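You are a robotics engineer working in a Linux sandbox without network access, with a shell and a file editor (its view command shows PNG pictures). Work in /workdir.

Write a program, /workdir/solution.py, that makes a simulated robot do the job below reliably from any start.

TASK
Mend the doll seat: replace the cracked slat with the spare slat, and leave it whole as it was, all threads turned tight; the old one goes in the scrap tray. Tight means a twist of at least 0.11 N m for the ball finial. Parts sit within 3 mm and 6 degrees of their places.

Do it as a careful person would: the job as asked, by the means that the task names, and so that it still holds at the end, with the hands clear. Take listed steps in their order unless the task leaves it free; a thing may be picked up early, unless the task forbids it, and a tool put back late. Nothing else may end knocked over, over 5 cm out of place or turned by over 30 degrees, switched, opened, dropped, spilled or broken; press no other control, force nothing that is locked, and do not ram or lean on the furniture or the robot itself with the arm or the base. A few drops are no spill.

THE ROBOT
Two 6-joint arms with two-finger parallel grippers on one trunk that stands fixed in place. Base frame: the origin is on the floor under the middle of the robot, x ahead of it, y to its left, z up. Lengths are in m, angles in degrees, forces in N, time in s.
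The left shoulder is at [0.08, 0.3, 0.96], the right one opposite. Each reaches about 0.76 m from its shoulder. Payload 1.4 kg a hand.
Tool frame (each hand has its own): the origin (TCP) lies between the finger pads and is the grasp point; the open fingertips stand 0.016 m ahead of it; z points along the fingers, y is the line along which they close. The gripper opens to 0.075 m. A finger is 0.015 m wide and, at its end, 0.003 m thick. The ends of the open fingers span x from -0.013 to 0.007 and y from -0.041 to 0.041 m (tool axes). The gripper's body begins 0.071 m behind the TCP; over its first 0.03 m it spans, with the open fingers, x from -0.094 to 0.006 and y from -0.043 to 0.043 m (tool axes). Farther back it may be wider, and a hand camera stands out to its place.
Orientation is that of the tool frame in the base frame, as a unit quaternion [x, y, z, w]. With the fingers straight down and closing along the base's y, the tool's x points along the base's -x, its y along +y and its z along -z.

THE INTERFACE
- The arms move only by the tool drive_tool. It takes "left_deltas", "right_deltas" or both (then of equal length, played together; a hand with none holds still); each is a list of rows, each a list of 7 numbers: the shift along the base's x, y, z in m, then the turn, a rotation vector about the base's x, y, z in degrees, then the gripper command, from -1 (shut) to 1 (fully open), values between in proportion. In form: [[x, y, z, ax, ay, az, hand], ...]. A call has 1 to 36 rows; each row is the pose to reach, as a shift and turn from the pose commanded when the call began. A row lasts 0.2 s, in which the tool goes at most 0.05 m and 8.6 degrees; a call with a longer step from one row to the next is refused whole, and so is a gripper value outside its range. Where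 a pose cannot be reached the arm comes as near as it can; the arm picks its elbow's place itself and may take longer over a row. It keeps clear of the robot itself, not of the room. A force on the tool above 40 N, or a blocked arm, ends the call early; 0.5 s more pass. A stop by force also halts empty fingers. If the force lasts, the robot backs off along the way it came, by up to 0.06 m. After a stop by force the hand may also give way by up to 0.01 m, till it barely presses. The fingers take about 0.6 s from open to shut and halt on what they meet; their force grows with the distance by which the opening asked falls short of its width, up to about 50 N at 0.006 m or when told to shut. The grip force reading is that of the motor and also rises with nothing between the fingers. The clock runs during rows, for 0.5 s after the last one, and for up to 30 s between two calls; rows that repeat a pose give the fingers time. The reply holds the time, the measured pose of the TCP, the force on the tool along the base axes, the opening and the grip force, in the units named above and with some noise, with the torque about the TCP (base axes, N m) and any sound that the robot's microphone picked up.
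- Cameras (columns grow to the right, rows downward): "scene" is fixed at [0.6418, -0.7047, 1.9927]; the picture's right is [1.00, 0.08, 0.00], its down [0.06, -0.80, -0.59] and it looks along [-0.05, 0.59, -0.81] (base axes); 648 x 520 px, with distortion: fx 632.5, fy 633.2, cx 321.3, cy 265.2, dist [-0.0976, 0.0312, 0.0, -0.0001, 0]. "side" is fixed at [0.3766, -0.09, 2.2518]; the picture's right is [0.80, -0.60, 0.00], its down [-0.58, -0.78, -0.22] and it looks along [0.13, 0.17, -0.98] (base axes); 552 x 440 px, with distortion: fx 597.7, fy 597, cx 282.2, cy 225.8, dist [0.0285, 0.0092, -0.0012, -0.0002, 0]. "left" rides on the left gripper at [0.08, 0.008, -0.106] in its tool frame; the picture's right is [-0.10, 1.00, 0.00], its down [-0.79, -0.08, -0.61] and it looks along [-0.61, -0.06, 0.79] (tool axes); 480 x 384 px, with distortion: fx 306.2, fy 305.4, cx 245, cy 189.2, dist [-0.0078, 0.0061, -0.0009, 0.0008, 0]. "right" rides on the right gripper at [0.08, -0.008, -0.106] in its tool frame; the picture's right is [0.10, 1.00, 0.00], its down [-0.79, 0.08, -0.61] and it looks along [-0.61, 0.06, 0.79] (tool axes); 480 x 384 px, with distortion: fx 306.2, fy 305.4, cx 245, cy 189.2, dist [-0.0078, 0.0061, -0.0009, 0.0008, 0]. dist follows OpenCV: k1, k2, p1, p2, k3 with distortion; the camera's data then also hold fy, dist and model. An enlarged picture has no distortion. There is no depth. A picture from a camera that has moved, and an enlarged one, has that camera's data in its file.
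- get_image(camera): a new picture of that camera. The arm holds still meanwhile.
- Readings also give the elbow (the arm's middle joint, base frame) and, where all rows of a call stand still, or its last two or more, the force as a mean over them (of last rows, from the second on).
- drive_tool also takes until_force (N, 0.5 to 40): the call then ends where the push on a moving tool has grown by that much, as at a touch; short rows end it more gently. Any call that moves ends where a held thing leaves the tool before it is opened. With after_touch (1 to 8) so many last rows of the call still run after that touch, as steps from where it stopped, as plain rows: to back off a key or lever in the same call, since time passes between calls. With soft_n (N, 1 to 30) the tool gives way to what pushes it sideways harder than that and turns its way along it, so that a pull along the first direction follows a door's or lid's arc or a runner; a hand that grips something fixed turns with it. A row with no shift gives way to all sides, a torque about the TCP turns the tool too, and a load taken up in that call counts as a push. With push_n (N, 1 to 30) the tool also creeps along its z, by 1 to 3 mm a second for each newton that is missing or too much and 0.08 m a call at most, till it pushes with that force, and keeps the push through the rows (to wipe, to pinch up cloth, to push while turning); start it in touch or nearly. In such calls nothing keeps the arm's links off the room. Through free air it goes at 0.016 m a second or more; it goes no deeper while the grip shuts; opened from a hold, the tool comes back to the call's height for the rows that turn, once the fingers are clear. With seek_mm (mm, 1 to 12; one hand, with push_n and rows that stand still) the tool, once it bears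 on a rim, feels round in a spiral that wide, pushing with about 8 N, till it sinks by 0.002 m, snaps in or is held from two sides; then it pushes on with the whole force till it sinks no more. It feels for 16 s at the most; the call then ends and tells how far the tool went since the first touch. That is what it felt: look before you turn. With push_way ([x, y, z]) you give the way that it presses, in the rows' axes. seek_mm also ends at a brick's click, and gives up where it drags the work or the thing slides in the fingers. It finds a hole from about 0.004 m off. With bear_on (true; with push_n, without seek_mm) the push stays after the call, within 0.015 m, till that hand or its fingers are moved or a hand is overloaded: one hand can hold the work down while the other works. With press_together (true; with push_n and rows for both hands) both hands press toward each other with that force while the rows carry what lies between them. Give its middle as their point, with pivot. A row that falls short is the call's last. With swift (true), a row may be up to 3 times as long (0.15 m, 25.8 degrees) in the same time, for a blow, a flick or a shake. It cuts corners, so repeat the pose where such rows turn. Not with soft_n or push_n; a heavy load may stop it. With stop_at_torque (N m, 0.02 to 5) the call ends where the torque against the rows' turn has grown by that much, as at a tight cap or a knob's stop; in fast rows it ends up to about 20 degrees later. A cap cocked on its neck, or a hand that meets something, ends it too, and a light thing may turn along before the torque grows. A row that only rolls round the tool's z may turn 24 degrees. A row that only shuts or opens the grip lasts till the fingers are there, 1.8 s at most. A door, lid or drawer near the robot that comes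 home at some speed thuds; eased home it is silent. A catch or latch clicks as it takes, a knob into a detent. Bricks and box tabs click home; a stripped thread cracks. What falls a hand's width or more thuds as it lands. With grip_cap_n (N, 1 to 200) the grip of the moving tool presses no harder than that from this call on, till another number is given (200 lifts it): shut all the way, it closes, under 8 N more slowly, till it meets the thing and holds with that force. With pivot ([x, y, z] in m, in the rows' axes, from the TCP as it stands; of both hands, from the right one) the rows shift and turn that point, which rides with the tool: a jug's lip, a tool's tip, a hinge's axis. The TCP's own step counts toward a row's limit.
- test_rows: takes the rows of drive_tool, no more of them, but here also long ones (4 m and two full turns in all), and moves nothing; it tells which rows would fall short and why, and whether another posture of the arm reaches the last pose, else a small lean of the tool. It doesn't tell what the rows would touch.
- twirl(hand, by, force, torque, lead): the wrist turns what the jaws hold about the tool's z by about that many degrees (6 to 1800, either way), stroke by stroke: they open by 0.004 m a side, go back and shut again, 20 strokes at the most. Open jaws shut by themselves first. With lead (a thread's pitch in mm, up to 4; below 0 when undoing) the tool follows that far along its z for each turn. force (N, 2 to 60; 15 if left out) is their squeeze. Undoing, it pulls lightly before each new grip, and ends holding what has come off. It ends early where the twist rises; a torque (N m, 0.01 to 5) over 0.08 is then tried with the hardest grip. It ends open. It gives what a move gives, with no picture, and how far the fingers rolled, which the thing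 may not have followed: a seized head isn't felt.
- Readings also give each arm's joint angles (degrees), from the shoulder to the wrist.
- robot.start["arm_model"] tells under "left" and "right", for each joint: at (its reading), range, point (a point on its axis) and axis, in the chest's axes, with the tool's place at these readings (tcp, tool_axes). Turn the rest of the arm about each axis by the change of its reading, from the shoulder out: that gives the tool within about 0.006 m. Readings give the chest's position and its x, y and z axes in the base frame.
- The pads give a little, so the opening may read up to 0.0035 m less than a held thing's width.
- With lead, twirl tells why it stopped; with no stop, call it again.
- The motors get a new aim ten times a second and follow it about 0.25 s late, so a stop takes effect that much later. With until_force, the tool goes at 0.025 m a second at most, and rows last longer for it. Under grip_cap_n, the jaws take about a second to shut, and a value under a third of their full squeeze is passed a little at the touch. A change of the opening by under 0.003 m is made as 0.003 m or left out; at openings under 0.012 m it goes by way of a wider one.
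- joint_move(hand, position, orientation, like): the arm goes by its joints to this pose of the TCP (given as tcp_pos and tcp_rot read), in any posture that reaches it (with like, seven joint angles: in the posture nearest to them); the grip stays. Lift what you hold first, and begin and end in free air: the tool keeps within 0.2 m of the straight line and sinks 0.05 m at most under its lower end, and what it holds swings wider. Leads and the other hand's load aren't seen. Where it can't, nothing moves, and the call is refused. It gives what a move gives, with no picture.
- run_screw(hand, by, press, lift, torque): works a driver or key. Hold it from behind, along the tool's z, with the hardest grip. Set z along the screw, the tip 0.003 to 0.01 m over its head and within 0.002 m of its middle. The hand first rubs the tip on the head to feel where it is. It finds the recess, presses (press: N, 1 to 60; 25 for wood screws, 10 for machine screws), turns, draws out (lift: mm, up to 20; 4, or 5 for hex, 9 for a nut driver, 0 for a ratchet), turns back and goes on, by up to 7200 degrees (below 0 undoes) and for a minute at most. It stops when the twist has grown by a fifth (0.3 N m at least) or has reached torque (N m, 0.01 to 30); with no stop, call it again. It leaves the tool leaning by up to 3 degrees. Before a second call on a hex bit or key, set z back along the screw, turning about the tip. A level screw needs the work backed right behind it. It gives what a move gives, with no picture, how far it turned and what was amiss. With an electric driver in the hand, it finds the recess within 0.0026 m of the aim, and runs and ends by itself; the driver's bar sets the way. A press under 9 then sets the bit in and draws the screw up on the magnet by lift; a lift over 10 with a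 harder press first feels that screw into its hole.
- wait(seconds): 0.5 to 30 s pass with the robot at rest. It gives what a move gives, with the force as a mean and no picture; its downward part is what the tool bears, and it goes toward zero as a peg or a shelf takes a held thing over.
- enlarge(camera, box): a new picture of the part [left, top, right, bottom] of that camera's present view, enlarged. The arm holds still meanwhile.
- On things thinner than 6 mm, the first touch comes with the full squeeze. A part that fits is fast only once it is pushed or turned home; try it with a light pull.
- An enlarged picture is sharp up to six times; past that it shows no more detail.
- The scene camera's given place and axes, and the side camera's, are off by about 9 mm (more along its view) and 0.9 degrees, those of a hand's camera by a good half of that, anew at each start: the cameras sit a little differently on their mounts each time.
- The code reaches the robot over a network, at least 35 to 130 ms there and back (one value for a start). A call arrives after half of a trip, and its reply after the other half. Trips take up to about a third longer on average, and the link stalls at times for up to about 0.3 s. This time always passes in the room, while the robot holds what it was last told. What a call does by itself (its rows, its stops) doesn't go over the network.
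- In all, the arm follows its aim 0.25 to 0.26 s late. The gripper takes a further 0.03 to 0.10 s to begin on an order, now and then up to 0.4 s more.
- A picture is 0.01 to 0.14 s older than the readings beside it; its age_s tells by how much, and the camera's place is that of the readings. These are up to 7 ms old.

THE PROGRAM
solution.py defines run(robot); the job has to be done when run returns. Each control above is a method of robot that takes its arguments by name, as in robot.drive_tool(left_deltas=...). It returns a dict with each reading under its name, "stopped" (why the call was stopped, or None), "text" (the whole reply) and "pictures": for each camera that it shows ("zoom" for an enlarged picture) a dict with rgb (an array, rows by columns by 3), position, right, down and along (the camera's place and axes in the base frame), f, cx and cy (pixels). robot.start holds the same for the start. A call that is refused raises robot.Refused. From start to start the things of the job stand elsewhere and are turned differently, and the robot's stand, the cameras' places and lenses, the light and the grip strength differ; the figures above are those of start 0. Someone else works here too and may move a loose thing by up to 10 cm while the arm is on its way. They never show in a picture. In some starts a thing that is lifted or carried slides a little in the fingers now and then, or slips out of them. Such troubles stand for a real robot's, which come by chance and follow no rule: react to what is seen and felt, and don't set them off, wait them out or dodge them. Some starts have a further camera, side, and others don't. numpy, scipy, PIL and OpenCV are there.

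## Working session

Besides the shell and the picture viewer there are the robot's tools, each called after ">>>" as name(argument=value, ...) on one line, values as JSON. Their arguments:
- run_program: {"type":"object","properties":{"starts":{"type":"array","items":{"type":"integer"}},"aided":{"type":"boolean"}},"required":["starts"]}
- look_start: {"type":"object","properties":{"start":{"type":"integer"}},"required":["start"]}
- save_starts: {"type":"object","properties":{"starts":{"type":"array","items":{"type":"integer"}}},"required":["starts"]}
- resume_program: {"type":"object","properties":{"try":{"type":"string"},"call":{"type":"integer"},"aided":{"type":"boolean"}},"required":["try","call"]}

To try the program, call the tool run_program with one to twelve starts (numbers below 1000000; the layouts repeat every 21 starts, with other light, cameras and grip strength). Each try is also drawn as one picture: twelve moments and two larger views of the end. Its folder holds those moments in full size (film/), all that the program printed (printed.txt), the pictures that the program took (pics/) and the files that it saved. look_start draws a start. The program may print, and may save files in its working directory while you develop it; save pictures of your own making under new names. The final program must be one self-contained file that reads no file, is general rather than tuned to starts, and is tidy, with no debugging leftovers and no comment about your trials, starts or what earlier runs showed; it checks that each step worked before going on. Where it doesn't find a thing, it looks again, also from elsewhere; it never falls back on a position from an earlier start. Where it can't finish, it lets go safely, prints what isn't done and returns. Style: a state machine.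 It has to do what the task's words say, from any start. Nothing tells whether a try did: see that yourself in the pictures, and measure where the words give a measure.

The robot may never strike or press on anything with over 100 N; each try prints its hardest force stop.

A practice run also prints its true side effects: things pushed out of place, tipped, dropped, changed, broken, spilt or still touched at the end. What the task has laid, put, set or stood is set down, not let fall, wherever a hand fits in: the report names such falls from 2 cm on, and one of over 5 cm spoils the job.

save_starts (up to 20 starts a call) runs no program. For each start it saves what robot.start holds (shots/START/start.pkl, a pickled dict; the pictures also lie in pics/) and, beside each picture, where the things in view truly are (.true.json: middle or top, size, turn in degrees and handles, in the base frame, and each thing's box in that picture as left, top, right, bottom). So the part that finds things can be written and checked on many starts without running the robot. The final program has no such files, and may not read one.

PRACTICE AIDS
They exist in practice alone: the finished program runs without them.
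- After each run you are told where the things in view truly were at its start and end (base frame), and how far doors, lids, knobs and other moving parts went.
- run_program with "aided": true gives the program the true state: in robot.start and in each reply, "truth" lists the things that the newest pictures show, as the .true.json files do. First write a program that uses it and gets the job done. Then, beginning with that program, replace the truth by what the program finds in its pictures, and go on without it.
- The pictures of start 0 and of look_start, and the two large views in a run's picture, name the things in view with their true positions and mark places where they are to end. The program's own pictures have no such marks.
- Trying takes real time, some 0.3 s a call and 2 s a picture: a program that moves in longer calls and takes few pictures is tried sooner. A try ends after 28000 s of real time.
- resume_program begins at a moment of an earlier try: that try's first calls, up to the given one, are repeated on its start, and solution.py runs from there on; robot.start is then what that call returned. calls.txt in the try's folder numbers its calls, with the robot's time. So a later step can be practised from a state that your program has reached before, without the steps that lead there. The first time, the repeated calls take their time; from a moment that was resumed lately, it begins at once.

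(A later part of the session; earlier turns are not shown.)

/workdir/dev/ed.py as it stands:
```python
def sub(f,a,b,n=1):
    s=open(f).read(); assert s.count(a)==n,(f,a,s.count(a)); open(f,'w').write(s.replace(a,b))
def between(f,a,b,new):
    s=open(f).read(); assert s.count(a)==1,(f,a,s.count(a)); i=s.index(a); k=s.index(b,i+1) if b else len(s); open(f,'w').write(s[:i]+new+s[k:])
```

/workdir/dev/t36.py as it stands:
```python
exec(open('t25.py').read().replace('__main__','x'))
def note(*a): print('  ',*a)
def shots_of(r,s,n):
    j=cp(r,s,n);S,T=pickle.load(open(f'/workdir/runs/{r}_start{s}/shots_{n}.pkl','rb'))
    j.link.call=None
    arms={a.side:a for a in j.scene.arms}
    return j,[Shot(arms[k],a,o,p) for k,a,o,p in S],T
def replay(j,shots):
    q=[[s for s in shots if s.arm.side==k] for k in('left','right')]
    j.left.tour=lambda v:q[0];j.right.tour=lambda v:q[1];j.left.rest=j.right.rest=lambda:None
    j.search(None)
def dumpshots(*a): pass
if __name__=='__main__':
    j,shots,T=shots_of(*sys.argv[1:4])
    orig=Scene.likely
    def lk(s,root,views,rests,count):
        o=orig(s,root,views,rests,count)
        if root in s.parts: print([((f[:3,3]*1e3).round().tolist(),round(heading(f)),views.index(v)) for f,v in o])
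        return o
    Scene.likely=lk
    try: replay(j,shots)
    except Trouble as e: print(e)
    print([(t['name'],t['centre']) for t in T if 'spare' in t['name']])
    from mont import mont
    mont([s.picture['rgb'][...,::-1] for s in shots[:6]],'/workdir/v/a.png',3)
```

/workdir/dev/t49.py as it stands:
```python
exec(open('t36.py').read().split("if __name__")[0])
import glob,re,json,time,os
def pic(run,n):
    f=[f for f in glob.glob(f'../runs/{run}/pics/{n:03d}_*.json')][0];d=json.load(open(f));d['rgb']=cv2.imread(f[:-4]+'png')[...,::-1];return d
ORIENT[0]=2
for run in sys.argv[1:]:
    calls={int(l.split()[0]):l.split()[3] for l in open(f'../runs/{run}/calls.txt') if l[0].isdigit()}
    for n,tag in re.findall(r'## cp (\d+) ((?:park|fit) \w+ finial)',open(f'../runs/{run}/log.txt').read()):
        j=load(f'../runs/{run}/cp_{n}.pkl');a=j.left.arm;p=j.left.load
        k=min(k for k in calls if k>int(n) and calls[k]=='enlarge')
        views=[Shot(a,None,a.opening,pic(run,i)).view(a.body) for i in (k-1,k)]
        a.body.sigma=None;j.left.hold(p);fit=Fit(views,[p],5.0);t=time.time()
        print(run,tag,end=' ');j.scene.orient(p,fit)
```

```bash
cd /workdir/dev; python3 - <<'E'
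from ed import *
sub('t49.py','''    f=[f for f in glob.glob(f'../runs/{run}/pics/{n:03d}_*.json')][0];''','''    fs=sorted((f for f in glob.glob(f'../runs/{run}/pics/*.json') if '/000_' not in f and 'true' not in f),key=lambda f:int(os.path.basename(f).split('_')[0]))
    f=fs[[k for k in calls if calls[k] in('get_image','enlarge')].index(n)];''')
E
(python3 t49.py 053_start{10,11,14,3,1,9} > /tmp/a.txt & python3 t49.py 053_start{4,7,6,8,17,18} > /tmp/b.txt; wait); cat /tmp/a.txt /tmp/b.txt | cut -c1-140
```

```text
053_start10 park right finial    orient 90 92 94 96 [-0.02 -0.01  0.03 -0.02 -0.07 -0.06]
053_start10 park left finial    orient 88 107 90 112 [ 0.19  0.03 -0.21 -0.22  0.58  0.09]
053_start10 fit left finial    orient 41 115 85 86 [  8.82   1.03 -25.28 -94.09  58.19 -24.52]
053_start11 park right finial    orient 99 105 93 104 [ 0.12 -0.   -0.21  0.24  0.06  0.22]
053_start11 park left finial    orient 94 116 97 112 [ 0.32  0.06 -0.21 -0.2   1.57  0.16]
053_start14 park right finial    orient 102 106 104 107 [ 0.   -0.    0.   -0.08  0.04 -0.51]
053_start14 park left finial    orient 93 114 100 116 [-0.05 -0.    0.77 -0.1   2.77  0.26]
053_start14 fit left finial    orient 86 113 97 110 [ 0.23 -0.07  0.29  0.58  3.5  -0.55]
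053_start3 park right finial    orient 92 106 91 106 [-0.02  0.    0.04 -0.01  0.01  0.08]
053_start3 park left finial    orient 87 122 81 114 [ 0.24 -0.03  0.18 -0.04  4.22 -0.14]
053_start1 park right finial    orient 91 106 92 106 [ 0.02  0.   -0.05  0.03 -0.05 -0.13]
053_start1 park left finial    orient 59 110 68 113 [-0.07 -0.03  0.53  0.18  2.56 -0.13]
053_start1 fit left finial    orient 75 98 80 105 [-0.24  0.06  0.59 -1.08  0.32  0.56]
053_start1 fit right finial    orient 103 106 103 108 [ 0.03  0.   -0.08  0.07 -0.16  0.26]
053_start9 park right finial    orient 102 112 103 114 [-0.06  0.01  0.09 -0.09  0.05  0.07]
053_start9 park left finial    orient 89 109 97 110 [ 0.26  0.01 -0.08  0.22  1.75 -0.18]
053_start9 fit left finial    orient 83 106 91 111 [ 0.66 -0.06 -0.41  0.1   3.41 -0.17]
053_start9 fit right finial    orient 108 111 109 112 [ 0.04  0.   -0.08  0.   -0.07 -0.16]
053_start4 park right finial    orient 106 111 103 109 [ 0.01  0.01 -0.02 -0.02 -0.01  0.12]
053_start4 park left finial    orient 93 103 91 101 [-0.31  0.01  0.68 -0.59  0.67  0.15]
053_start4 fit left finial    orient 97 113 96 109 [ 0.47  0.06 -0.54 -0.4   1.19  0.04]
053_start4 fit right finial    orient 103 103 108 108 [ 0.38  0.06 -0.65 -0.33 -0.45  0.07]
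053_start7 park right finial    orient 104 107 104 109 [-0.11 -0.01  0.22  0.05  0.03 -0.13]
053_start7 park left finial    orient 106 119 104 116 [ 0.   -0.    0.26 -0.04  1.07 -0.11]
053_start7 fit left finial    orient 103 116 109 117 [ 0.61  0.01 -0.25 -0.16  3.97 -0.05]
053_start7 fit right finial    orient 110 111 112 113 [ 0.17 -0.02 -0.36  0.11 -0.12 -0.03]
053_start6 park right finial    orient 101 106 104 109 [-0.1  -0.    0.18 -0.1   0.01 -0.01]
053_start6 park left finial    orient 103 112 106 112 [0.02 0.02 0.13 0.09 0.55 0.16]
053_start6 fit left finial    orient 90 111 105 116 [ 0.55 -0.02 -0.19  0.21  3.82  0.12]
053_start6 fit right finial    orient 115 117 115 116 [ 0.31  0.06 -0.58 -0.23 -0.43 -0.35]
053_start8 park right finial    orient 106 113 106 112 [ 0.   -0.   -0.01  0.1  -0.03 -0.37]
053_start8 park left finial    orient 104 105 103 105 [-0.06 -0.02  0.11  0.11  0.08  0.44]
053_start8 fit left finial    orient 92 99 97 104 [ 0.11  0.02 -0.28 -0.17 -0.4   0.16]
053_start8 fit right finial    orient 118 121 114 117 [ 0.05  0.01 -0.08 -0.05 -0.07 -0.23]
053_start17 park right finial    orient 104 112 100 108 [ 0.    0.    0.01 -0.06  0.11  0.44]
053_start17 park left finial    orient 91 114 86 109 [ 0.16  0.06 -0.02 -0.07  1.19  0.17]
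053_start17 fit left finial    orient 92 105 96 109 [ 0.14  0.03 -0.26 -0.03 -0.19  0.11]
053_start17 fit right finial    orient 89 109 97 115 [   0.03    0.     -0.04  -32.23   -0.86 -177.05]
053_start18 park right finial    orient 90 98 102 118 [-0.91 -0.05  2.1  -0.1   2.86 -0.51]
053_start18 park left finial    orient 100 110 89 120 [-0.77  0.13  0.97 -2.68 -3.12  0.41]
053_start18 fit left finial    orient 100 112 107 117 [ 0.4   0.04 -0.86 -0.26 -0.48 -0.09]
053_start18 fit right finial    orient 112 115 112 115 [ 0.08 -0.   -0.16  0.03 -0.07  0.07]
```

```bash
cd /workdir; grep -l -i -E "slipped|left the tool|lost|slid" runs/*/log.txt | tr '\n' ' '; echo; grep -h -o -E "REPLY [0-9]+ [a-z].{0,60}" runs/0[3-5]*/log.txt | sed -E 's/REPLY [0-9]+ //; s/[0-9]+/N/g' | sort | uniq -c | sort -rn | head -20; grep -i -E "slipped|left the|thud" runs/0[3-5]*/log.txt | cut -c1-190 | head -50; ls runs | sed 's/.*start//' | sort -n | uniq -c | awk '{printf "%s:%s ",$2,$1}'
```

```text
runs/025_start8/log.txt runs/029_start8/log.txt runs/030_start8/log.txt runs/031_start8/log.txt runs/035_start17/log.txt runs/037_start0/log.txt runs/037_start17/log.txt runs/038_start11/log.txt runs/038_start2/log.txt runs/038_start6/log.txt runs/038_start8/log.txt runs/039_start8/log.txt runs/040_start8/log.txt runs/042_start8/log.txt 
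    447 stops so far N, the hardest at N N
    289 hardest press of base, trunk or arm so far N N
    147 stops so far N
     81 the left forearm leant on something, up to N N 
     37 left hand would fall short row N, N, N, N (row N: joint N at 
     18 stopped stopped in row N (left hand): the arm was blocked; th
     18 stopped in row N (left hand) the arm was blocked; the command
     11 stopped stopped in row N (left hand): the force on the tool 
     11 stopped in row N (left hand) the force on the tool passed it
      8 heard thud
      7 left hand would fall short row N (row N: the arm would meet t
      6 stopped stopped in row N (left hand): the held thing left the
      6 stopped stopped in row N (left hand): the arm was blocked (f
      6 stopped in row N (left hand) the held thing left the tool; th
      6 stopped in row N (left hand) the arm was blocked (forearm on
      3 stopped stopped in row N (left hand): the arm was blocked (fo
      3 stopped in row N (left hand) the arm was blocked (forearm on 
      3 left hand would fall short row N, N (row N: the arm would mee
      3 left hand out of reach, approached as far as the arm can row 
      2 stopped stopped in row N (left hand): the held thing left th
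runs/034_start8/log.txt:   REPLY 916 heard thud
runs/035_start17/log.txt:   REPLY 401 stopped stopped in row 6 (left hand): the held thing left the tool; the commanded pose is now the measured one
runs/035_start17/log.txt:   REPLY 401 heard thud
runs/035_start17/log.txt:   REPLY 401 stopped in row 6 (left hand) the held thing left the tool; the commanded pose is now the measured one
runs/035_start17/log.txt:<run_path>.Trouble: the left arm was stopped: stopped in row 6 (left hand): the held thing left the tool; the commanded pose is now the measured one
runs/037_start17/log.txt:   REPLY 452 stopped stopped in row 7 (left hand): the held thing left the tool; the commanded pose is now the measured one
runs/037_start17/log.txt:   REPLY 452 stopped in row 7 (left hand) the held thing left the tool; the commanded pose is now the measured one
runs/037_start17/log.txt:TROUBLE 783.6 remove Trouble('the left arm was stopped: stopped in row 7 (left hand): the held thing left the tool; the commanded pose is now the measured one') ['re
runs/037_start2/log.txt:   REPLY 400 heard thud
runs/038_start11/log.txt:   REPLY 480 stopped stopped in row 20 (left hand): the held thing left the tool; the commanded pose is now the measured one
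runs/038_start11/log.txt:   REPLY 480 stopped in row 20 (left hand) the held thing left the tool; the commanded pose is now the measured one
runs/038_start11/log.txt:   REPLY 481 stopped stopped (left hand): the held thing left the tool; the commanded pose is now the measured one
runs/038_start11/log.txt:   REPLY 481 stopped (left hand) the held thing left the tool; the commanded pose is now the measured one
runs/038_start11/log.txt:TROUBLE 847.0 remove Trouble('the left arm was stopped: stopped in row 20 (left hand): the held thing left the tool; the commanded pose is now the measured one') ['r
runs/038_start14/log.txt:   REPLY 1845 heard thud
runs/038_start6/log.txt:   REPLY 414 stopped stopped in row 7 (left hand): the held thing left the tool; the commanded pose is now the measured one
runs/038_start6/log.txt:   REPLY 414 heard thud
runs/038_start6/log.txt:   REPLY 414 stopped in row 7 (left hand) the held thing left the tool; the commanded pose is now the measured one
runs/038_start6/log.txt:TROUBLE 758.6 park Trouble('the left arm was stopped: stopped in row 7 (left hand): the held thing left the tool; the commanded pose is now the measured one') ['park'
runs/038_start8/log.txt:   REPLY 353 stopped stopped in row 6 (left hand): the held thing left the tool; the commanded pose is now the measured one
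runs/038_start8/log.txt:   REPLY 353 stopped in row 6 (left hand) the held thing left the tool; the commanded pose is now the measured one
runs/038_start8/log.txt:TROUBLE 700.0 park Trouble('the left arm was stopped: stopped in row 6 (left hand): the held thing left the tool; the commanded pose is now the measured one') ['park'
runs/039_start8/log.txt:   REPLY 354 stopped stopped in row 6 (left hand): the held thing left the tool; the commanded pose is now the measured one
runs/039_start8/log.txt:   REPLY 354 heard thud
runs/039_start8/log.txt:   REPLY 354 stopped in row 6 (left hand) the held thing left the tool; the commanded pose is now the measured one
runs/039_start8/log.txt:   send 701.8 21 op 0.0 0.0 stopped in row 6 (left hand): the held thing left the tool; the commanded pose is now the measured one
runs/039_start8/log.txt:TROUBLE the left arm was stopped: stopped in row 6 (left hand): the held thing left the tool; the commanded pose is now the measured one
runs/040_start8/log.txt:   REPLY 359 stopped stopped in row 13 (left hand): the held thing left the tool; the commanded pose is now the measured one
runs/040_start8/log.txt:   REPLY 359 heard thud
runs/040_start8/log.txt:   REPLY 359 stopped in row 13 (left hand) the held thing left the tool; the commanded pose is now the measured one
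runs/040_start8/log.txt:   send 712.6 21 op 0.0 0.1 stopped in row 13 (left hand): the held thing left the tool; the commanded pose is now the measured one
runs/040_start8/log.txt:TROUBLE the left arm was stopped: stopped in row 13 (left hand): the held thing left the tool; the commanded pose is now the measured one
runs/042_start8/log.txt:   REPLY 343 stopped stopped in row 4 (left hand): the held thing left the tool; the commanded pose is now the measured one
runs/042_start8/log.txt:   REPLY 343 stopped in row 4 (left hand) the held thing left the tool; the commanded pose is now the measured one
runs/042_start8/log.txt:   send 690.0 9 op 0.0068 50.5 stopped in row 4 (left hand): the held thing left the tool; the commanded pose is now the measured one
runs/042_start8/log.txt:TROUBLE the left arm was stopped: stopped in row 4 (left hand): the held thing left the tool; the commanded pose is now the measured one
runs/053_start10/log.txt:   REPLY 1296 heard thud
0:5 1:3 2:8 3:11 4:3 5:12 6:4 7:4 8:35 9:3 10:2 11:8 12:2 14:5 17:8 18:3 
```

```bash
cd /workdir/dev; ls; cat mk.sh; cat e26.py; wc -l p*.py dims.py; ./mk.sh e26.py; wc -l ../solution.py; cat t31.py
```

```text
bak10
base.py
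ch1.py
ch2.py
col.npy
dbg.py
dimfit.py
dims.py
ds.py
e1.py
e10.py
e11.py
e12.py
e2.py
e20.py
e21.py
e22.py
e23.py
e24.py
e25.py
e26.py
e27.py
e28.py
e29.py
e3.py
e30.py
e31.py
e32.py
e4.py
e5.py
e6.py
e7.py
e8.py
e9.py
ed.py
fake.py
fm.py
fm2.py
kin.py
mk.sh
mont.py
mounts.pkl
old5
old_p3.py
old_p4.py
old_p6.py
old_p6b.py
ortho.py
p1_geom.py
p2_shapes.py
p3_vision.py
p4_arm.py
p5_scene.py
p6_work.py
p7_job.py
plot.py
reach.py
ref.pkl
t1.py
t10.py
t11.py
t12.py
t13.py
t14.py
t15.py
t16.py
t17.py
t18.py
t19.py
t2.py
t20.py
t21.py
t22.py
t23.py
t24.py
t25.py
t26.py
t27.py
t28.py
t3.py
t30.py
t31.py
t32.py
t33.py
t34.py
t35.py
t36.py
t37.py
t38.py
t39.py
t4.py
t40.py
t41.py
t42.py
t43.py
t44.py
t45.py
t46.py
t47.py
t48.py
t49.py
t5.py
t6.py
t7.py
t8.py
t9.py
tips.py
vt.py
x1.py
x2.py
xarm.py
xdev.py
xlib.py
#!/bin/bash
# ./mk.sh files... ; CP=run:start:call embeds a checkpoint
cd /workdir/dev; cat p1_geom.py p2_shapes.py dims.py p3_vision.py p4_arm.py p5_scene.py p6_work.py p7_job.py dbg.py xdev.py "$@" > ../solution.py
if [ -n "$CP" ]; then IFS=: read r s n <<<"$CP"; echo "CP_N=$n;CP='$(base64 -w0 ../runs/${r}_start$s/cp_$n.pkl)'" >> ../solution.py; else echo "CP=None" >> ../solution.py; fi
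python3 -m py_compile ../solution.py
def run(robot): drive(robot)
    94 p1_geom.py
    75 p2_shapes.py
   350 p3_vision.py
   400 p4_arm.py
   479 p5_scene.py
   692 p6_work.py
   317 p7_job.py
    15 plot.py
    59 dims.py
  2481 total
2577 ../solution.py
import sys,pickle,time
exec(open('/tmp/sol_t31.py').read())
def note(*a): pass
def log(*a): pass
from ortho import things,get
class Fake:
    class Refused(Exception): pass
    def __init__(s,n): s.start=pickle.load(open(f'/workdir/shots/{n}/start.pkl','rb'))
def permits(arm,tools):
    sg=1 if arm.side=='left' else -1
    return all(arm.room(t)>2 and np.hypot(t[0,3]-.06,t[1,3]-.3*sg)>(.157 if sg*azimuth(arm,t[:3,3])<35 else .225) for t in tools)
Arm.permits=permits
def take(w,part,grip): w.arm.body.place(part.world@grip);w.hold(part)
def set_down(w,part,place): w.aloft(place@part.grip);part.place(place);w.scene.put_aside(part)
def fly(w,goal): w.aloft(goal);w.arm.body.place(goal)
def home(w,part,h=None): w.scene.put_home(part);part.tight=True
def unscrew(w,f): p,a,b=w.sweep(f);assert b-a>=30;take(w,f,ball_grip(b-heading(f.world),p))
def slide(w,place): w.scene.seat.place(place)
def tray(w,s): s.hang(SCRAPPED,None,None)
nop=lambda *a,**k:None
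for k,f in dict(take=take,take_over=take,set_down=set_down,fly=fly,slide_home=home,start_thread=home,unscrew=unscrew,slide_seat=slide,lay_in_tray=tray,lift=nop,measure=nop,withdraw=nop,rest=nop,enter=nop,perch=nop,draw_out=nop,face_seat=nop).items(): setattr(Worker,k,f)
def world(n,crack):
    j=Job(Fake(n));sc=j.scene;T=things(n)
    for b,k in((sc.seat,'top rail'),(sc.stand,'slat stand'),(sc.tray,'scrap')):
        t=get(T,k);b.place(on_table(*t.get('centre',t.get('top'))[:2],t['yaw']),None,b.sigma);b.known=True
    sc.spare.place(sc.stand.world@shift(0,-.03,.009));sc.spare.known=True;j.seat_place=sc.seat.world
    sc.finials.sort(key=lambda part: np.linalg.norm(part.world[:3, 3] - j.left.arm.chain.points[0]))
    j.cracked=sc.slats[crack];sc.spare.home=j.cracked.home;return j
def short(st): return st[0].__name__[:4]+''.join(':'+''.join(w[0] for w in a.name.split()) for a in st[1:])
def play(n,crack,rng=None,verbose=False):
    j=world(n,crack);sc=j.scene;seq=[];when=rng.integers(0,12) if rng else -1;k=0;what=None
    while (st:=j.next_step()) and len(seq)<70:
        if j.left.load:
            if k==when:
                p=j.left.load
                for _ in range(99):
                    c=sc.seat.world[:2,3]*(u:=rng.random())+(1-u)*carry(sc.stand.world,[0,.2,0])[:2]+rng.normal(0,.06,2)
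                    F=on_table(*c,rng.uniform(0,360))@p.kind.lying
                    if clearance([Body(F,p.shape)],[t for t in sc.things if t is not p])>.003 and clearance([Body(F,p.shape)],[Body(sc.seat.world,[block((-82,82),(-131,13),(0,60),WOOD)])])>0: break
                p.place(F);sc.put_aside(p);seq=['DROP'];what=p.name,c.round(2),round(np.hypot(c[0]-.06,c[1]-.3),2),round(1e3*clearance([p],[t for t in sc.things if t is not p],.1));k+=1;continue
            k+=1
        seq.append(short(st))
        try: st[0](*st[1:])
        except Trouble as e: return False,what,seq,e
    return st is None,what,seq,None
if __name__=='__main__':
  if sys.argv[1]=='plain':
    for n in range(21):
        t=time.time();ok,_,seq,e=play(n,0);print(n,ok,len(seq),e,round(time.time()-t),seq[-3:] if not ok else '',flush=True)
  else:
    for i in range(int(sys.argv[1]),int(sys.argv[2])):
        rng=np.random.default_rng(i);ok,what,seq,e=play(i%21,0,rng);print(i,ok,what,' '.join(seq[1:7]),e or '',flush=True)
```

```bash
cd /workdir/dev; cp ../solution.py /tmp/sol_t31.py; timeout 560 python3 t31.py plain
```

```text
Traceback (most recent call last):
  File "/workdir/dev/t31.py", line 49, in <module>
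    t=time.time();ok,_,seq,e=play(n,0);print(n,ok,len(seq),e,round(time.time()-t),seq[-3:] if not ok else '',flush=True)
                             ~~~~^^^^^
  File "/workdir/dev/t31.py", line 43, in play
    try: st[0](*st[1:])
         ~~~~~^^^^^^^^^
  File "<string>", line 2426, in inspect
AttributeError: 'NoneType' object has no attribute 'support'
```

```bash
cd /workdir/dev; cat p7_job.py; cat xdev.py dbg.py
```

```text
# ---------------------------------------------------------------- the job

# Where the hands look from: bearing and distance from the shoulder, height, heading of the camera.
LEFT_VIEWS = [(40, 0.34, 0.98, 0), (38, 0.33, 1.02, -95), (20, 0.28, 1.03, -55), (-20, 0.27, 1.03, 0),
              (-15, 0.30, 1.02, 95), (20, 0.36, 1.02, 110)]
MORE_LEFT_VIEWS = [(35, 0.42, 1.03, 60), (30, 0.50, 1.05, -70), (5, 0.42, 1.05, 10), (-20, 0.50, 1.05, 80),
                   (-35, 0.38, 1.03, -20), (-30, 0.33, 1.0, -130)]
RIGHT_VIEWS = [(30, 0.42, 1.0, 10), (20, 0.36, 1.0, 0), (35, 0.42, 1.0, 30), (15, 0.38, 1.0, 50)]
MORE_RIGHT_VIEWS = [(5, 0.42, 1.05, -10), (40, 0.48, 1.05, 70), (45, 0.48, 1.05, -20)]
LEFT_REST, RIGHT_REST = (40, 0.34, 1.0, 0), (0, 0.3, 1.0, 0)
MOST_FAILURES, MOST_VISITS = 4, 12


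def pick(options, choice):
    """One of the first few options, another for each new attempt; None if there are none."""
    options = list(islice(options, choice + 1))
    return options[choice % len(options)] if options else None


class Job:
    """The state machine: what is known of the parts decides which state comes next."""

    def __init__(self, robot):
        self.link = Link(robot)
        self.scene = Scene([Arm(self.link, side) for side in ("left", "right")])
        self.left, self.right = (Worker(arm, self.scene, rest) for arm, rest in zip(self.scene.arms, (LEFT_REST, RIGHT_REST)))
        self.cracked = self.seat_place = None
        self.upset = self.inspected = False
        self.failures, self.visits, self.attempt = Counter(), Counter(), 0

    def run(self):
        while (step := self.next_step()) and self.failures[step] < MOST_FAILURES and self.visits[step] < MOST_VISITS:
            if stop_here(self, step): return  # dev
            self.perform(step)
        if step:
            self.give_up()
        left_over = self.left_over()
        print("Not done: " + "; ".join(left_over) if left_over else "Done: the seat is mended.")

    def perform(self, step):
        """Go through one state; trouble in it leads to recover, and then to another attempt."""
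        state, *arguments = step
        self.attempt = self.failures[step]
        self.scene.leeway = 6 * MM * self.attempt
        self.visits[step] += 1
        try:
            state(*arguments)
            del self.failures[step]
        except (Trouble, np.linalg.LinAlgError) as trouble:
            print(f"{state.__name__}: {trouble}")
            log("TROUBLE", NOW[0], state.__name__, repr(trouble)[:150], [f.name for f in traceback.extract_tb(trouble.__traceback__)][1:])  # dev
            self.failures[step] += 1
            self.upset = True
            if isinstance(trouble, Missing) and trouble.thing.status != HELD:
                self.scene.lose(trouble.thing)

    def next_step(self):
        """The state that is due, with the part that it is about; None once all is done."""
        scene = self.scene
        if self.upset:
            return self.recover,
        if scene.lost:
            return self.search, scene.lost[0]
        if self.cracked is None:
            return self.find_crack,
        for worker in (self.left, self.right):
            if worker.load:
                return self.state_for_load(worker), worker.load
        if scene.work_place is None:
            return self.draw_near,
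        if self.cracked.status != SCRAPPED:
            for part in [*self.in_the_way(), self.cracked]:
                if part.status == SEATED:
                    return self.remove, part
            return self.fetch, self.cracked
        if to_do := self.to_do():
            part, seated = to_do[0], [other for other in self.order() if other.status == SEATED]
            if part.kind is FINIALS:
                return self.tighten if part in seated else self.fetch, part
            return (self.remove, seated[-1]) if seated and seated[-1] in to_do else (self.fetch, part)
        if self.displaced():
            return self.put_back,
        return None if self.inspected else (self.inspect,)

    def state_for_load(self, worker):
        """What is to be done with the part in this hand."""
        part = worker.load
        if worker is self.right:
            return self.scrap if part is self.cracked else self.hand_over
        if part.kind is not FINIALS and by_edges(part.grip):
            return self.hand_over if part.grip[2, 1] > 0 else self.park
        if part is self.cracked:
            return self.hand_over
        due = self.cracked.status == SCRAPPED and part is self.to_do()[0]
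        return self.fit if due and worker.home_for(part) is not None else self.park

    def order(self):
        """The parts of the mended seat in the order in which they go in."""
        scene = self.scene
        return [*(scene.spare if slat is self.cracked else slat for slat in scene.slats), scene.rail, *scene.finials[::-1]]

    def to_do(self):
        """The same, from the first that is not yet in its place."""
        return list(dropwhile(lambda part: part.at_home and part.tight, self.order()))

    def in_the_way(self):
        """The parts that must come off before the cracked slat, in that order."""
        scene = self.scene
        return [*scene.finials, scene.rail, *scene.slats[:scene.slats.index(self.cracked):-1]]

    def displaced(self):
        """Whether the seat stands well off the place where it was found."""
        miss = gap(self.scene.seat.world @ shift(*SEAT_MIDDLE), self.seat_place @ shift(*SEAT_MIDDLE))
        return np.linalg.norm(miss[:2]) > 0.028 or abs(miss[5]) > 16 * DEG

    def left_over(self):
        """What is not done, in words."""
        if self.cracked is None:
            return ["the cracked slat has not been found, so the seat is as it was"]
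        parts = [part for part in self.scene.parts if part is not self.cracked]
        return (["the cracked slat is not in the scrap tray"] * (self.cracked.status != SCRAPPED)
                + [f"the {part.name} is not in its place" for part in parts if not part.at_home]
                + [f"the {part.name} is not tight" for part in parts if not part.tight]
                + ["the seat is not back where it stood"] * bool(self.displaced()))

    # ---- states

    def search(self, _):
        """Look over the table with both hands for whatever has no known place; from more sides on a new attempt."""
        scene, first = self.scene, self.seat_place is None
        more = self.attempt > 0 or not first
        left = self.left.tour(LEFT_VIEWS + MORE_LEFT_VIEWS * more)
        self.left.rest()
        right = self.right.tour(RIGHT_VIEWS + MORE_RIGHT_VIEWS * (self.attempt > 0))
        self.right.rest()
        dumpshots(self, left + right)  # dev
        for shots in (left, right):
            if first and not shots[0].arm.calibrated:
                shots[0].arm.calibrate(shots)
        seat_lost = not scene.seat.known
        for thing, shots in ((scene.stand, left), (scene.seat, left), (scene.tray, right)):
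            if not thing.known and not scene.find(thing, shots if first and not more else left + right):
                raise Missing(thing)
        if scene.stand.world[:2, 1] @ (scene.stand.world[:2, 3] - self.left.arm.chain.points[0][:2]) < 0:
            scene.stand.place(scene.stand.local @ turn(z=180), sigma=scene.stand.sigma)
        if first:
            for blur in (20.0, 10.0):
                scene.adjust(left + right, blur)
            scene.finials.sort(key=lambda part: np.linalg.norm(part.world[:3, 3] - self.left.arm.chain.points[0]))
            self.seat_place = scene.seat.world
            scene.spare.last_seen, scene.spare.stray = scene.stand.world[:2, 3], 0.16
        elif seat_lost:
            scene.work_place = None
        for part in scene.lost:
            if not scene.find_part(part, left + right):
                raise Missing(part)

    def find_crack(self):
        """See which slat has a line across its face."""
        scene = self.scene
        view = self.left.face_seat(self.attempt).views[-1]
        scores = [blemish(view, slat) for slat in scene.slats]
        note("crack", np.array(scores))  # dev
        if max(scores) < (3 - 0.4 * self.attempt) * sorted(scores)[-2]:
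            raise Trouble("no slat is plainly cracked")
        self.cracked = scene.slats[int(np.argmax(scores))]
        self.cracked.name, scene.spare.home = "cracked slat", self.cracked.home

    def draw_near(self):
        """Bring the seat within easy reach."""
        scene = self.scene
        place = self.left.work_place()
        if scene.rail.at_home and not np.allclose(place, scene.seat.world):
            self.left.slide_seat(place)
        scene.work_place = scene.seat.world

    def remove(self, part):
        """Take a part off the seat."""
        if part.kind is FINIALS:
            self.left.unscrew(part)
        else:
            grip = pick(self.left.seat_grips(part, part.home), self.attempt)
            if grip is None:
                raise Trouble(f"the {part.name} is out of reach")
            self.left.take(part, grip)
        self.left.draw_out(part)

    def park(self, part):
        """Set the part in the left hand aside."""
        place = pick(self.left.free_places(part), 3 * self.attempt)
        if place is None:
            raise Trouble(f"there is no room for the {part.name}")
        note("place", mmdeg(gap(np.eye(4), inverse(self.scene.stand.world) @ place)))  # dev
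        self.left.set_down(part, place)

    def fetch(self, part):
        """Pick a part up from the table, by a grip that serves for the next step if there is one."""
        left, right, frame = self.left, self.right, part.world
        good, makeshift = left.table_grips(part, frame)
        options = [*product([left], good), *product([left], makeshift)]
        if part.kind is not FINIALS and not upright(frame):
            options = [*product([right], good + makeshift * (part is self.cracked)), *options]
        elif part is self.cracked:
            options = [*product([right], part.kind.grips), *options]
        option = pick((option for option in options if option[0].lifts(part, option[1], frame)), self.attempt)
        if option is None:
            raise Trouble(f"the {part.name} is out of reach")
        worker, grip = option
        note("fetch by", worker.arm.side, mmdeg(gap(fingers_down(), grip)))  # dev
        if worker is right:
            left.rest()
        worker.take(part, grip)
        worker.lift()

    def fit(self, part):
        """Put the part in the left hand into the seat."""
        home = self.left.home_for(part)
        if part.kind is FINIALS:
            self.left.perch(part, home)
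            self.left.start_thread(part)
        else:
            self.left.enter(part, home)
            self.left.slide_home(part, home)

    def tighten(self, finial):
        self.left.screw(finial)

    def hand_over(self, part):
        """Pass a slat or the rail, held flat between the shoulders, to the other hand."""
        giver, taker = (self.left, self.right) if self.left.load else (self.right, self.left)
        giver.focus = part
        giver.fly(self.meeting(part, giver, taker)[0] @ part.grip)
        giver.measure(part)
        taker.take_over(part, self.meeting(part, giver, taker)[1])
        giver.withdraw()
        taker.measure(part)
        taker.arm.forget(1.0)

    def meeting(self, part, giver, taker):
        """A pose of the part, over the table if that can be, and a grip on it for the hand that takes it."""
        grips = part.kind.under if taker is self.right else taker.table_grips(part, np.eye(4))[0] + part.kind.grips
        hand = hand_bodies(part.grip, part.width(part.grip) + 2 * MARGIN)
        grips = [grip for grip in grips if clearance(hand_bodies(grip, part.width(grip) + 2 * MARGIN), hand) > 6 * MM]
        between = (self.scene.seat.world[:2, 3] + self.scene.tray.world[:2, 3]) / 2
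        spots = [share * between + (1 - share) * np.array([0.4, 0]) for share in (0.7, 0.35, 0)]
        rolls = (-90,) if not by_edges(part.grip) else (-125, -110) if giver is self.left else (-55, -70)
        frames = [shift(*spot, 1.1) @ turn(z=yaw) @ turn(x=roll) @ turn(z=sense)
                  for spot in spots for roll in rolls for yaw in (0, 15, -15) for sense in (0, 180)]

        def ease(option):
            frame, grip = option
            return min(EASY, giver.arm.room(frame @ part.grip), taker.arm.room(frame @ grip),
                       taker.arm.room(frame @ grip @ shift(z=-0.08)))

        options = [(frame, grip) for grip in grips for frame in frames]
        best = next((option for option in options if ease(option) >= EASY), None) or max(options, key=ease, default=None)
        if best is None or ease(best) < 3:
            raise Trouble(f"the hands find no way to pass the {part.name}")
        return best

    def scrap(self, slat):
        """Set the cracked slat down in the tray."""
        self.right.lay_in_tray(slat)
        self.right.rest()

    def put_back(self):
        """Slide the seat back to where it was found."""
        self.left.slide_seat(self.seat_place)

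    def inspect(self):
        """See that every part is down in its place, and take the hands clear."""
        for part in self.order():
            part.place(part.home, part.parent, spread(1, 1, 3, 1, 1, 1))
        fit = self.left.face_seat(self.attempt)
        note("inspect", [(part.name[:6], *fit.support(part), float(mmdeg(gap(part.home, part.local))[2])) for part in self.order()])  # dev
        for part in self.order():
            found, expected = fit.support(part)
            if found < 0.4 * expected - 4 or part.local[2, 3] - part.home[2, 3] > 4.5 * MM:
                raise Missing(part, "in its place")
            self.scene.put_home(part)
        self.left.rest()
        self.inspected = True

    def recover(self):
        """After trouble: see what the hands still hold, and get them clear of the seat and of each other."""
        scene = self.scene
        for worker in (self.left, self.right):
            if worker.load:
                worker.arm.close(HARD)
                if worker.has_slipped():
                    scene.lose(worker.load)
            if not worker.load:
                worker.withdraw()
        part = self.left.load
        if part and scene.engaged(part):
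            self.left.focus = scene.seat
            if self.attempt < 2:
                self.left.measure(part)
                self.left.draw_out(part)
            else:
                self.left.let_go(part, partial(scene.put_home, height=scene.on_seat(part)[2, 3]))
        self.upset = False

    def give_up(self):
        """Set down whatever the hands hold and take them clear."""
        for worker, state in ((self.left, self.park), (self.right, self.scrap)):
            self.perform((self.recover,))
            for last_resort in (state, worker.lower_and_open):
                if worker.load:
                    self.perform((last_resort, worker.load))
        self.perform((self.recover,))


def run(robot):
    Job(robot).run()
import pickle,io,base64,time,traceback
np.set_printoptions(precision=2,suppress=True,linewidth=200)
def mmdeg(e): return np.r_[e[:3]*1e3,e[3:]/DEG].round(2)
NOW=[0];SHOT=[0];DRAW=[True];PROF={}
def log(*a):
    with open('log.txt','a') as f: print(*a,file=f)
def note(*a): log(f'{NOW[0]:.0f}',*a)
def show(fit,scene,arm):
    SHOT[0]+=1;n=arm.link.robot.n
    if DRAW[0]:
        ims=[cv2.resize(draw(fit,v,1),(480,384)) for v in fit.views];cv2.imwrite(f'f{n:04d}.jpg',np.hstack(ims))
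    names=[('seat',scene.seat),('stand',scene.stand),('tray',scene.tray)]+[(p.name.replace(' ','')[:6],p) for p in scene.parts]
    S=[(k,*fit.support(b)) for k,b in names]
    log(f'      look#{n}',(arm.error/DEG).round(1),'seat',(scene.seat.world[:2,3]*1e3).round(),round(heading(scene.seat.world)),' '.join(f'{k}:{a}/{b}' for k,a,b in S if b))
def rep(tag,a): log(tag,NOW[0],a.side,(a.tool[:3,3]*1e3).round(1),'F',a.reading('force'),'M',a.reading('moment'),'op',a.opening,a.reading('grasp_force'))
def keep(name,arm,box=None):
    p=arm.link.picture(arm.side,box)
    pickle.dump(dict(pic=dict(p),tool=arm.tool,mount=arm.mount,opening=arm.opening,neutral=arm.neutral,read={k:v for k,v in arm.link.readings.items() if k not in('pictures','text')}),open(name+'.pkl','wb'))
    cv2.imwrite(name+'.png',p['rgb'][...,::-1])
def szoom(link,name,P,half=54,cam='scene'):
    p=link.robot.get_image(camera=cam)['pictures'][cam]
    L=carry(inverse(camera_pose(p)),P);u,v=L[:2]/L[2]*p['f']+[p['cx'],p['cy']];h,w=p['rgb'].shape[:2];hv=half*h/w
    u=np.clip(u,half,w-half);v=np.clip(v,hv,h-hv);z=link.picture(cam,[u-half,v-hv,u+half,v+hv]);cv2.imwrite(name+'.png',z['rgb'][...,::-1])
def _names(): return {id(v):k for k,v in globals().items() if isinstance(v,type) and v.__module__==Body.__module__ or k in('FRAME','STAND','TRAY','SLATS','RAILS','FINIALS')}
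class Wrap:
    def __init__(s,r,n=0): s.r=r;s.n=n;s.start=r.start;s.Refused=r.Refused;s.truth=[];s.seen=[]
    def __getattr__(s,k):
        def f(**a):
            s.n+=1;t=time.time();drop=k=='drive_tool' and inject(a);r=getattr(s.r,k)(**a)
            if drop: r=dict(r,stopped='the held thing left the tool (injected)')
            e=PROF.setdefault(k,[0,0]);e[0]+=1;e[1]=round(e[1]+time.time()-t,1)
            NOW[0]=r.get('time_s',NOW[0])
            if k=='get_image': s.truth=r.get('truth',[]);s.seen+=[t for t in s.truth if 'centre' in t]
            for key in r:
                if key not in KEYS and r[key] is not None and not key.startswith(('left_','right_')) and not any(w in key for w in('joints allow','taken','every row','times;')): log('   REPLY',s.n,key,str(r[key])[:200])
            return r
        return f
KEYS={'time_s','pictures','text','truth','chest position','chest axes'}
def checkpoint(job,tag=''):
    N=_names();rb=job.link.robot
    class P(pickle.Pickler):
        def persistent_id(s,o): return 'robot' if o is rb else N.get(id(o))
    job.link.readings={k:v for k,v in job.link.readings.items() if k!='pictures'}
    with open(f'cp_{rb.n}.pkl','wb') as f: P(f).dump(job)
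    log(f'## cp {rb.n} {tag} t={job.link.readings["time_s"]}')
def restore(robot):
    rb=Wrap(robot,CP_N)
    class U(pickle.Unpickler):
        def persistent_load(s,k): return rb if k=='robot' else globals()[k]
    j=U(io.BytesIO(base64.b64decode(CP))).load();return patch(j)
def patch(j):
    s=j.scene
    for a in s.arms: a.__dict__.setdefault('usual',(a.error,a.offset))
    for t in (s.seat,s.stand,s.tray,*s.parts):
        if not hasattr(t,'stray'): t.last_seen,t.stray=t.world[:2,3],(0.2 if j.seat_place is not None else np.inf)
    return j
def tr(link,*names):
    near=np.array(link.readings['left_tcp_pos'])
    r=[(t['name'][:7],*(np.array(t['centre'])*1e3).round().astype(int).tolist(),t['yaw'],t['tilt']) for t in link.robot.truth if any(n in t['name'] for n in names) and 'centre' in t and 'stand' not in t['name'] and ('slat' not in names or np.linalg.norm(t['centre']-near)<.06 or 'frame' in t['name'])]
    if r: log('      truth',*r)


JOB=[None];STEP=['',0];DROPS=[];UNTIL=None
def inject(a):
    j=JOB[0]
    if not j or not DROPS: return False
    for w in (j.left,j.right):
        rows=a.get(w.arm.side+'_deltas')
        if rows and w.load and len(rows)>=4 and np.linalg.norm(rows[-1][:3])>.01 and rows[0][6]<-.99:
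            STEP[1]+=1
            for d in DROPS:
                if d[0] in STEP[0] and d[1]==STEP[1]:
                    DROPS.remove(d);k=min(max(1,int(len(rows)*d[2])),28);op=2*(w.arm.opening+.012)/.075-1
                    a[w.arm.side+'_deltas']=rows[:k]+[rows[k-1][:6]+[op]]*4+[rows[k-1][:6]+[-1.0]]*3
                    log('DROP',d,w.load.name,(w.arm.tool[:3,3]*1e3).round(),(np.array(rows[k-1][:3])*1e3).round());return True
    return False
def dumpshots(job,shots):
    rb=job.link.robot;T={}
    for t in rb.seen: T[(t['name'],*np.round(np.array(t['centre'])*200))]=t
    checkpoint(job,'shots')
    pickle.dump(([(s.arm.side,s.angles,s.opening,dict(s.picture)) for s in shots],list(T.values())),open(f'shots_{rb.n}.pkl','wb'))
    if job.seat_place is not None: log('      truth',*[(t['name'][:7],*(np.array(t['centre'])*1e3).round().astype(int).tolist(),t['yaw'],t['tilt']) for t in T.values() if t['centre'][2]<.8 and t['tilt']>5])
def stop_here(job,step):
    tag=step[0].__name__+' '+' '.join(getattr(a,'name','') for a in step[1:])
    if UNTIL and UNTIL in tag: return True
    JOB[0]=job;STEP[:]=tag,0;job.link.robot.seen=[];checkpoint(job,tag)
def drive(robot,until=None,job=None):
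    global UNTIL
    UNTIL=until or UNTIL
    j=job or (restore(robot) if CP else Job(Wrap(robot)))
    try: j.run()
    except Exception as e:
        log('EXC',traceback.format_exc()[-1500:]);print('EXC',repr(e)[:200])
        return None
    checkpoint(j,'end');log(PROF);return j
def draw(fit,view,scale=2,maps=False):
    im=view.rgb
    if maps: im=np.dstack([view.maps[RED]+view.maps[WOOD],view.maps[GREEN]+view.maps[WOOD]*.6,view.maps[IVORY]*.6])*255
    im=cv2.resize(im.clip(0,255).astype(np.uint8)[...,::-1],None,fx=scale,fy=scale,interpolation=cv2.INTER_CUBIC)
    for o in (fit.outlines if fit else []):
        if o.view is not view: continue
        P=(view.project(carry(o.body.world,o.points))+.5)*scale-.5;m,s=o.pull(1.0)
        for p,k,b in zip(P,s,o.border):
            cv2.circle(im,tuple((p*8).round().astype(int)),8,((0,255,0) if b else (255,255,0)) if k>.5 else (0,0,255),-1,cv2.LINE_AA,3)
    if view.screens:
        g=np.stack(np.meshgrid(np.arange(0,view.size[0],3),np.arange(0,view.size[1],3)),-1)
        m=(view.cast([],g.reshape(-1,2))[1]==HAND).reshape(g.shape[:2]).astype(np.uint8)
        for c in cv2.findContours(m,cv2.RETR_LIST,cv2.CHAIN_APPROX_NONE)[0]: cv2.polylines(im,[(c*3*scale).astype(np.int32)],True,(255,0,255),1)
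    return im
```

```bash
cd /workdir/dev; sed -i 's/^def world(n,crack):/def inspect(j): j.inspected=True\nJob.inspect=inspect\ndef world(n,crack):/' t31.py; timeout 570 python3 t31.py plain
```

```text
0 True 29 None 8 
1 True 29 None 8 
2 True 27 None 7 
3 True 27 None 6 
4 True 29 None 6 
5 True 29 None 5 
6 True 27 None 6 
7 True 29 None 7 
8 True 29 None 6 
9 True 29 None 7 
10 True 29 None 7 
11 True 27 None 7 
12 True 27 None 8 
13 True 29 None 7 
14 True 27 None 7 
15 True 27 None 7 
16 True 29 None 7 
17 True 30 None 7 
18 True 29 None 6 
19 True 29 None 8 
20 True 27 None 7 
```

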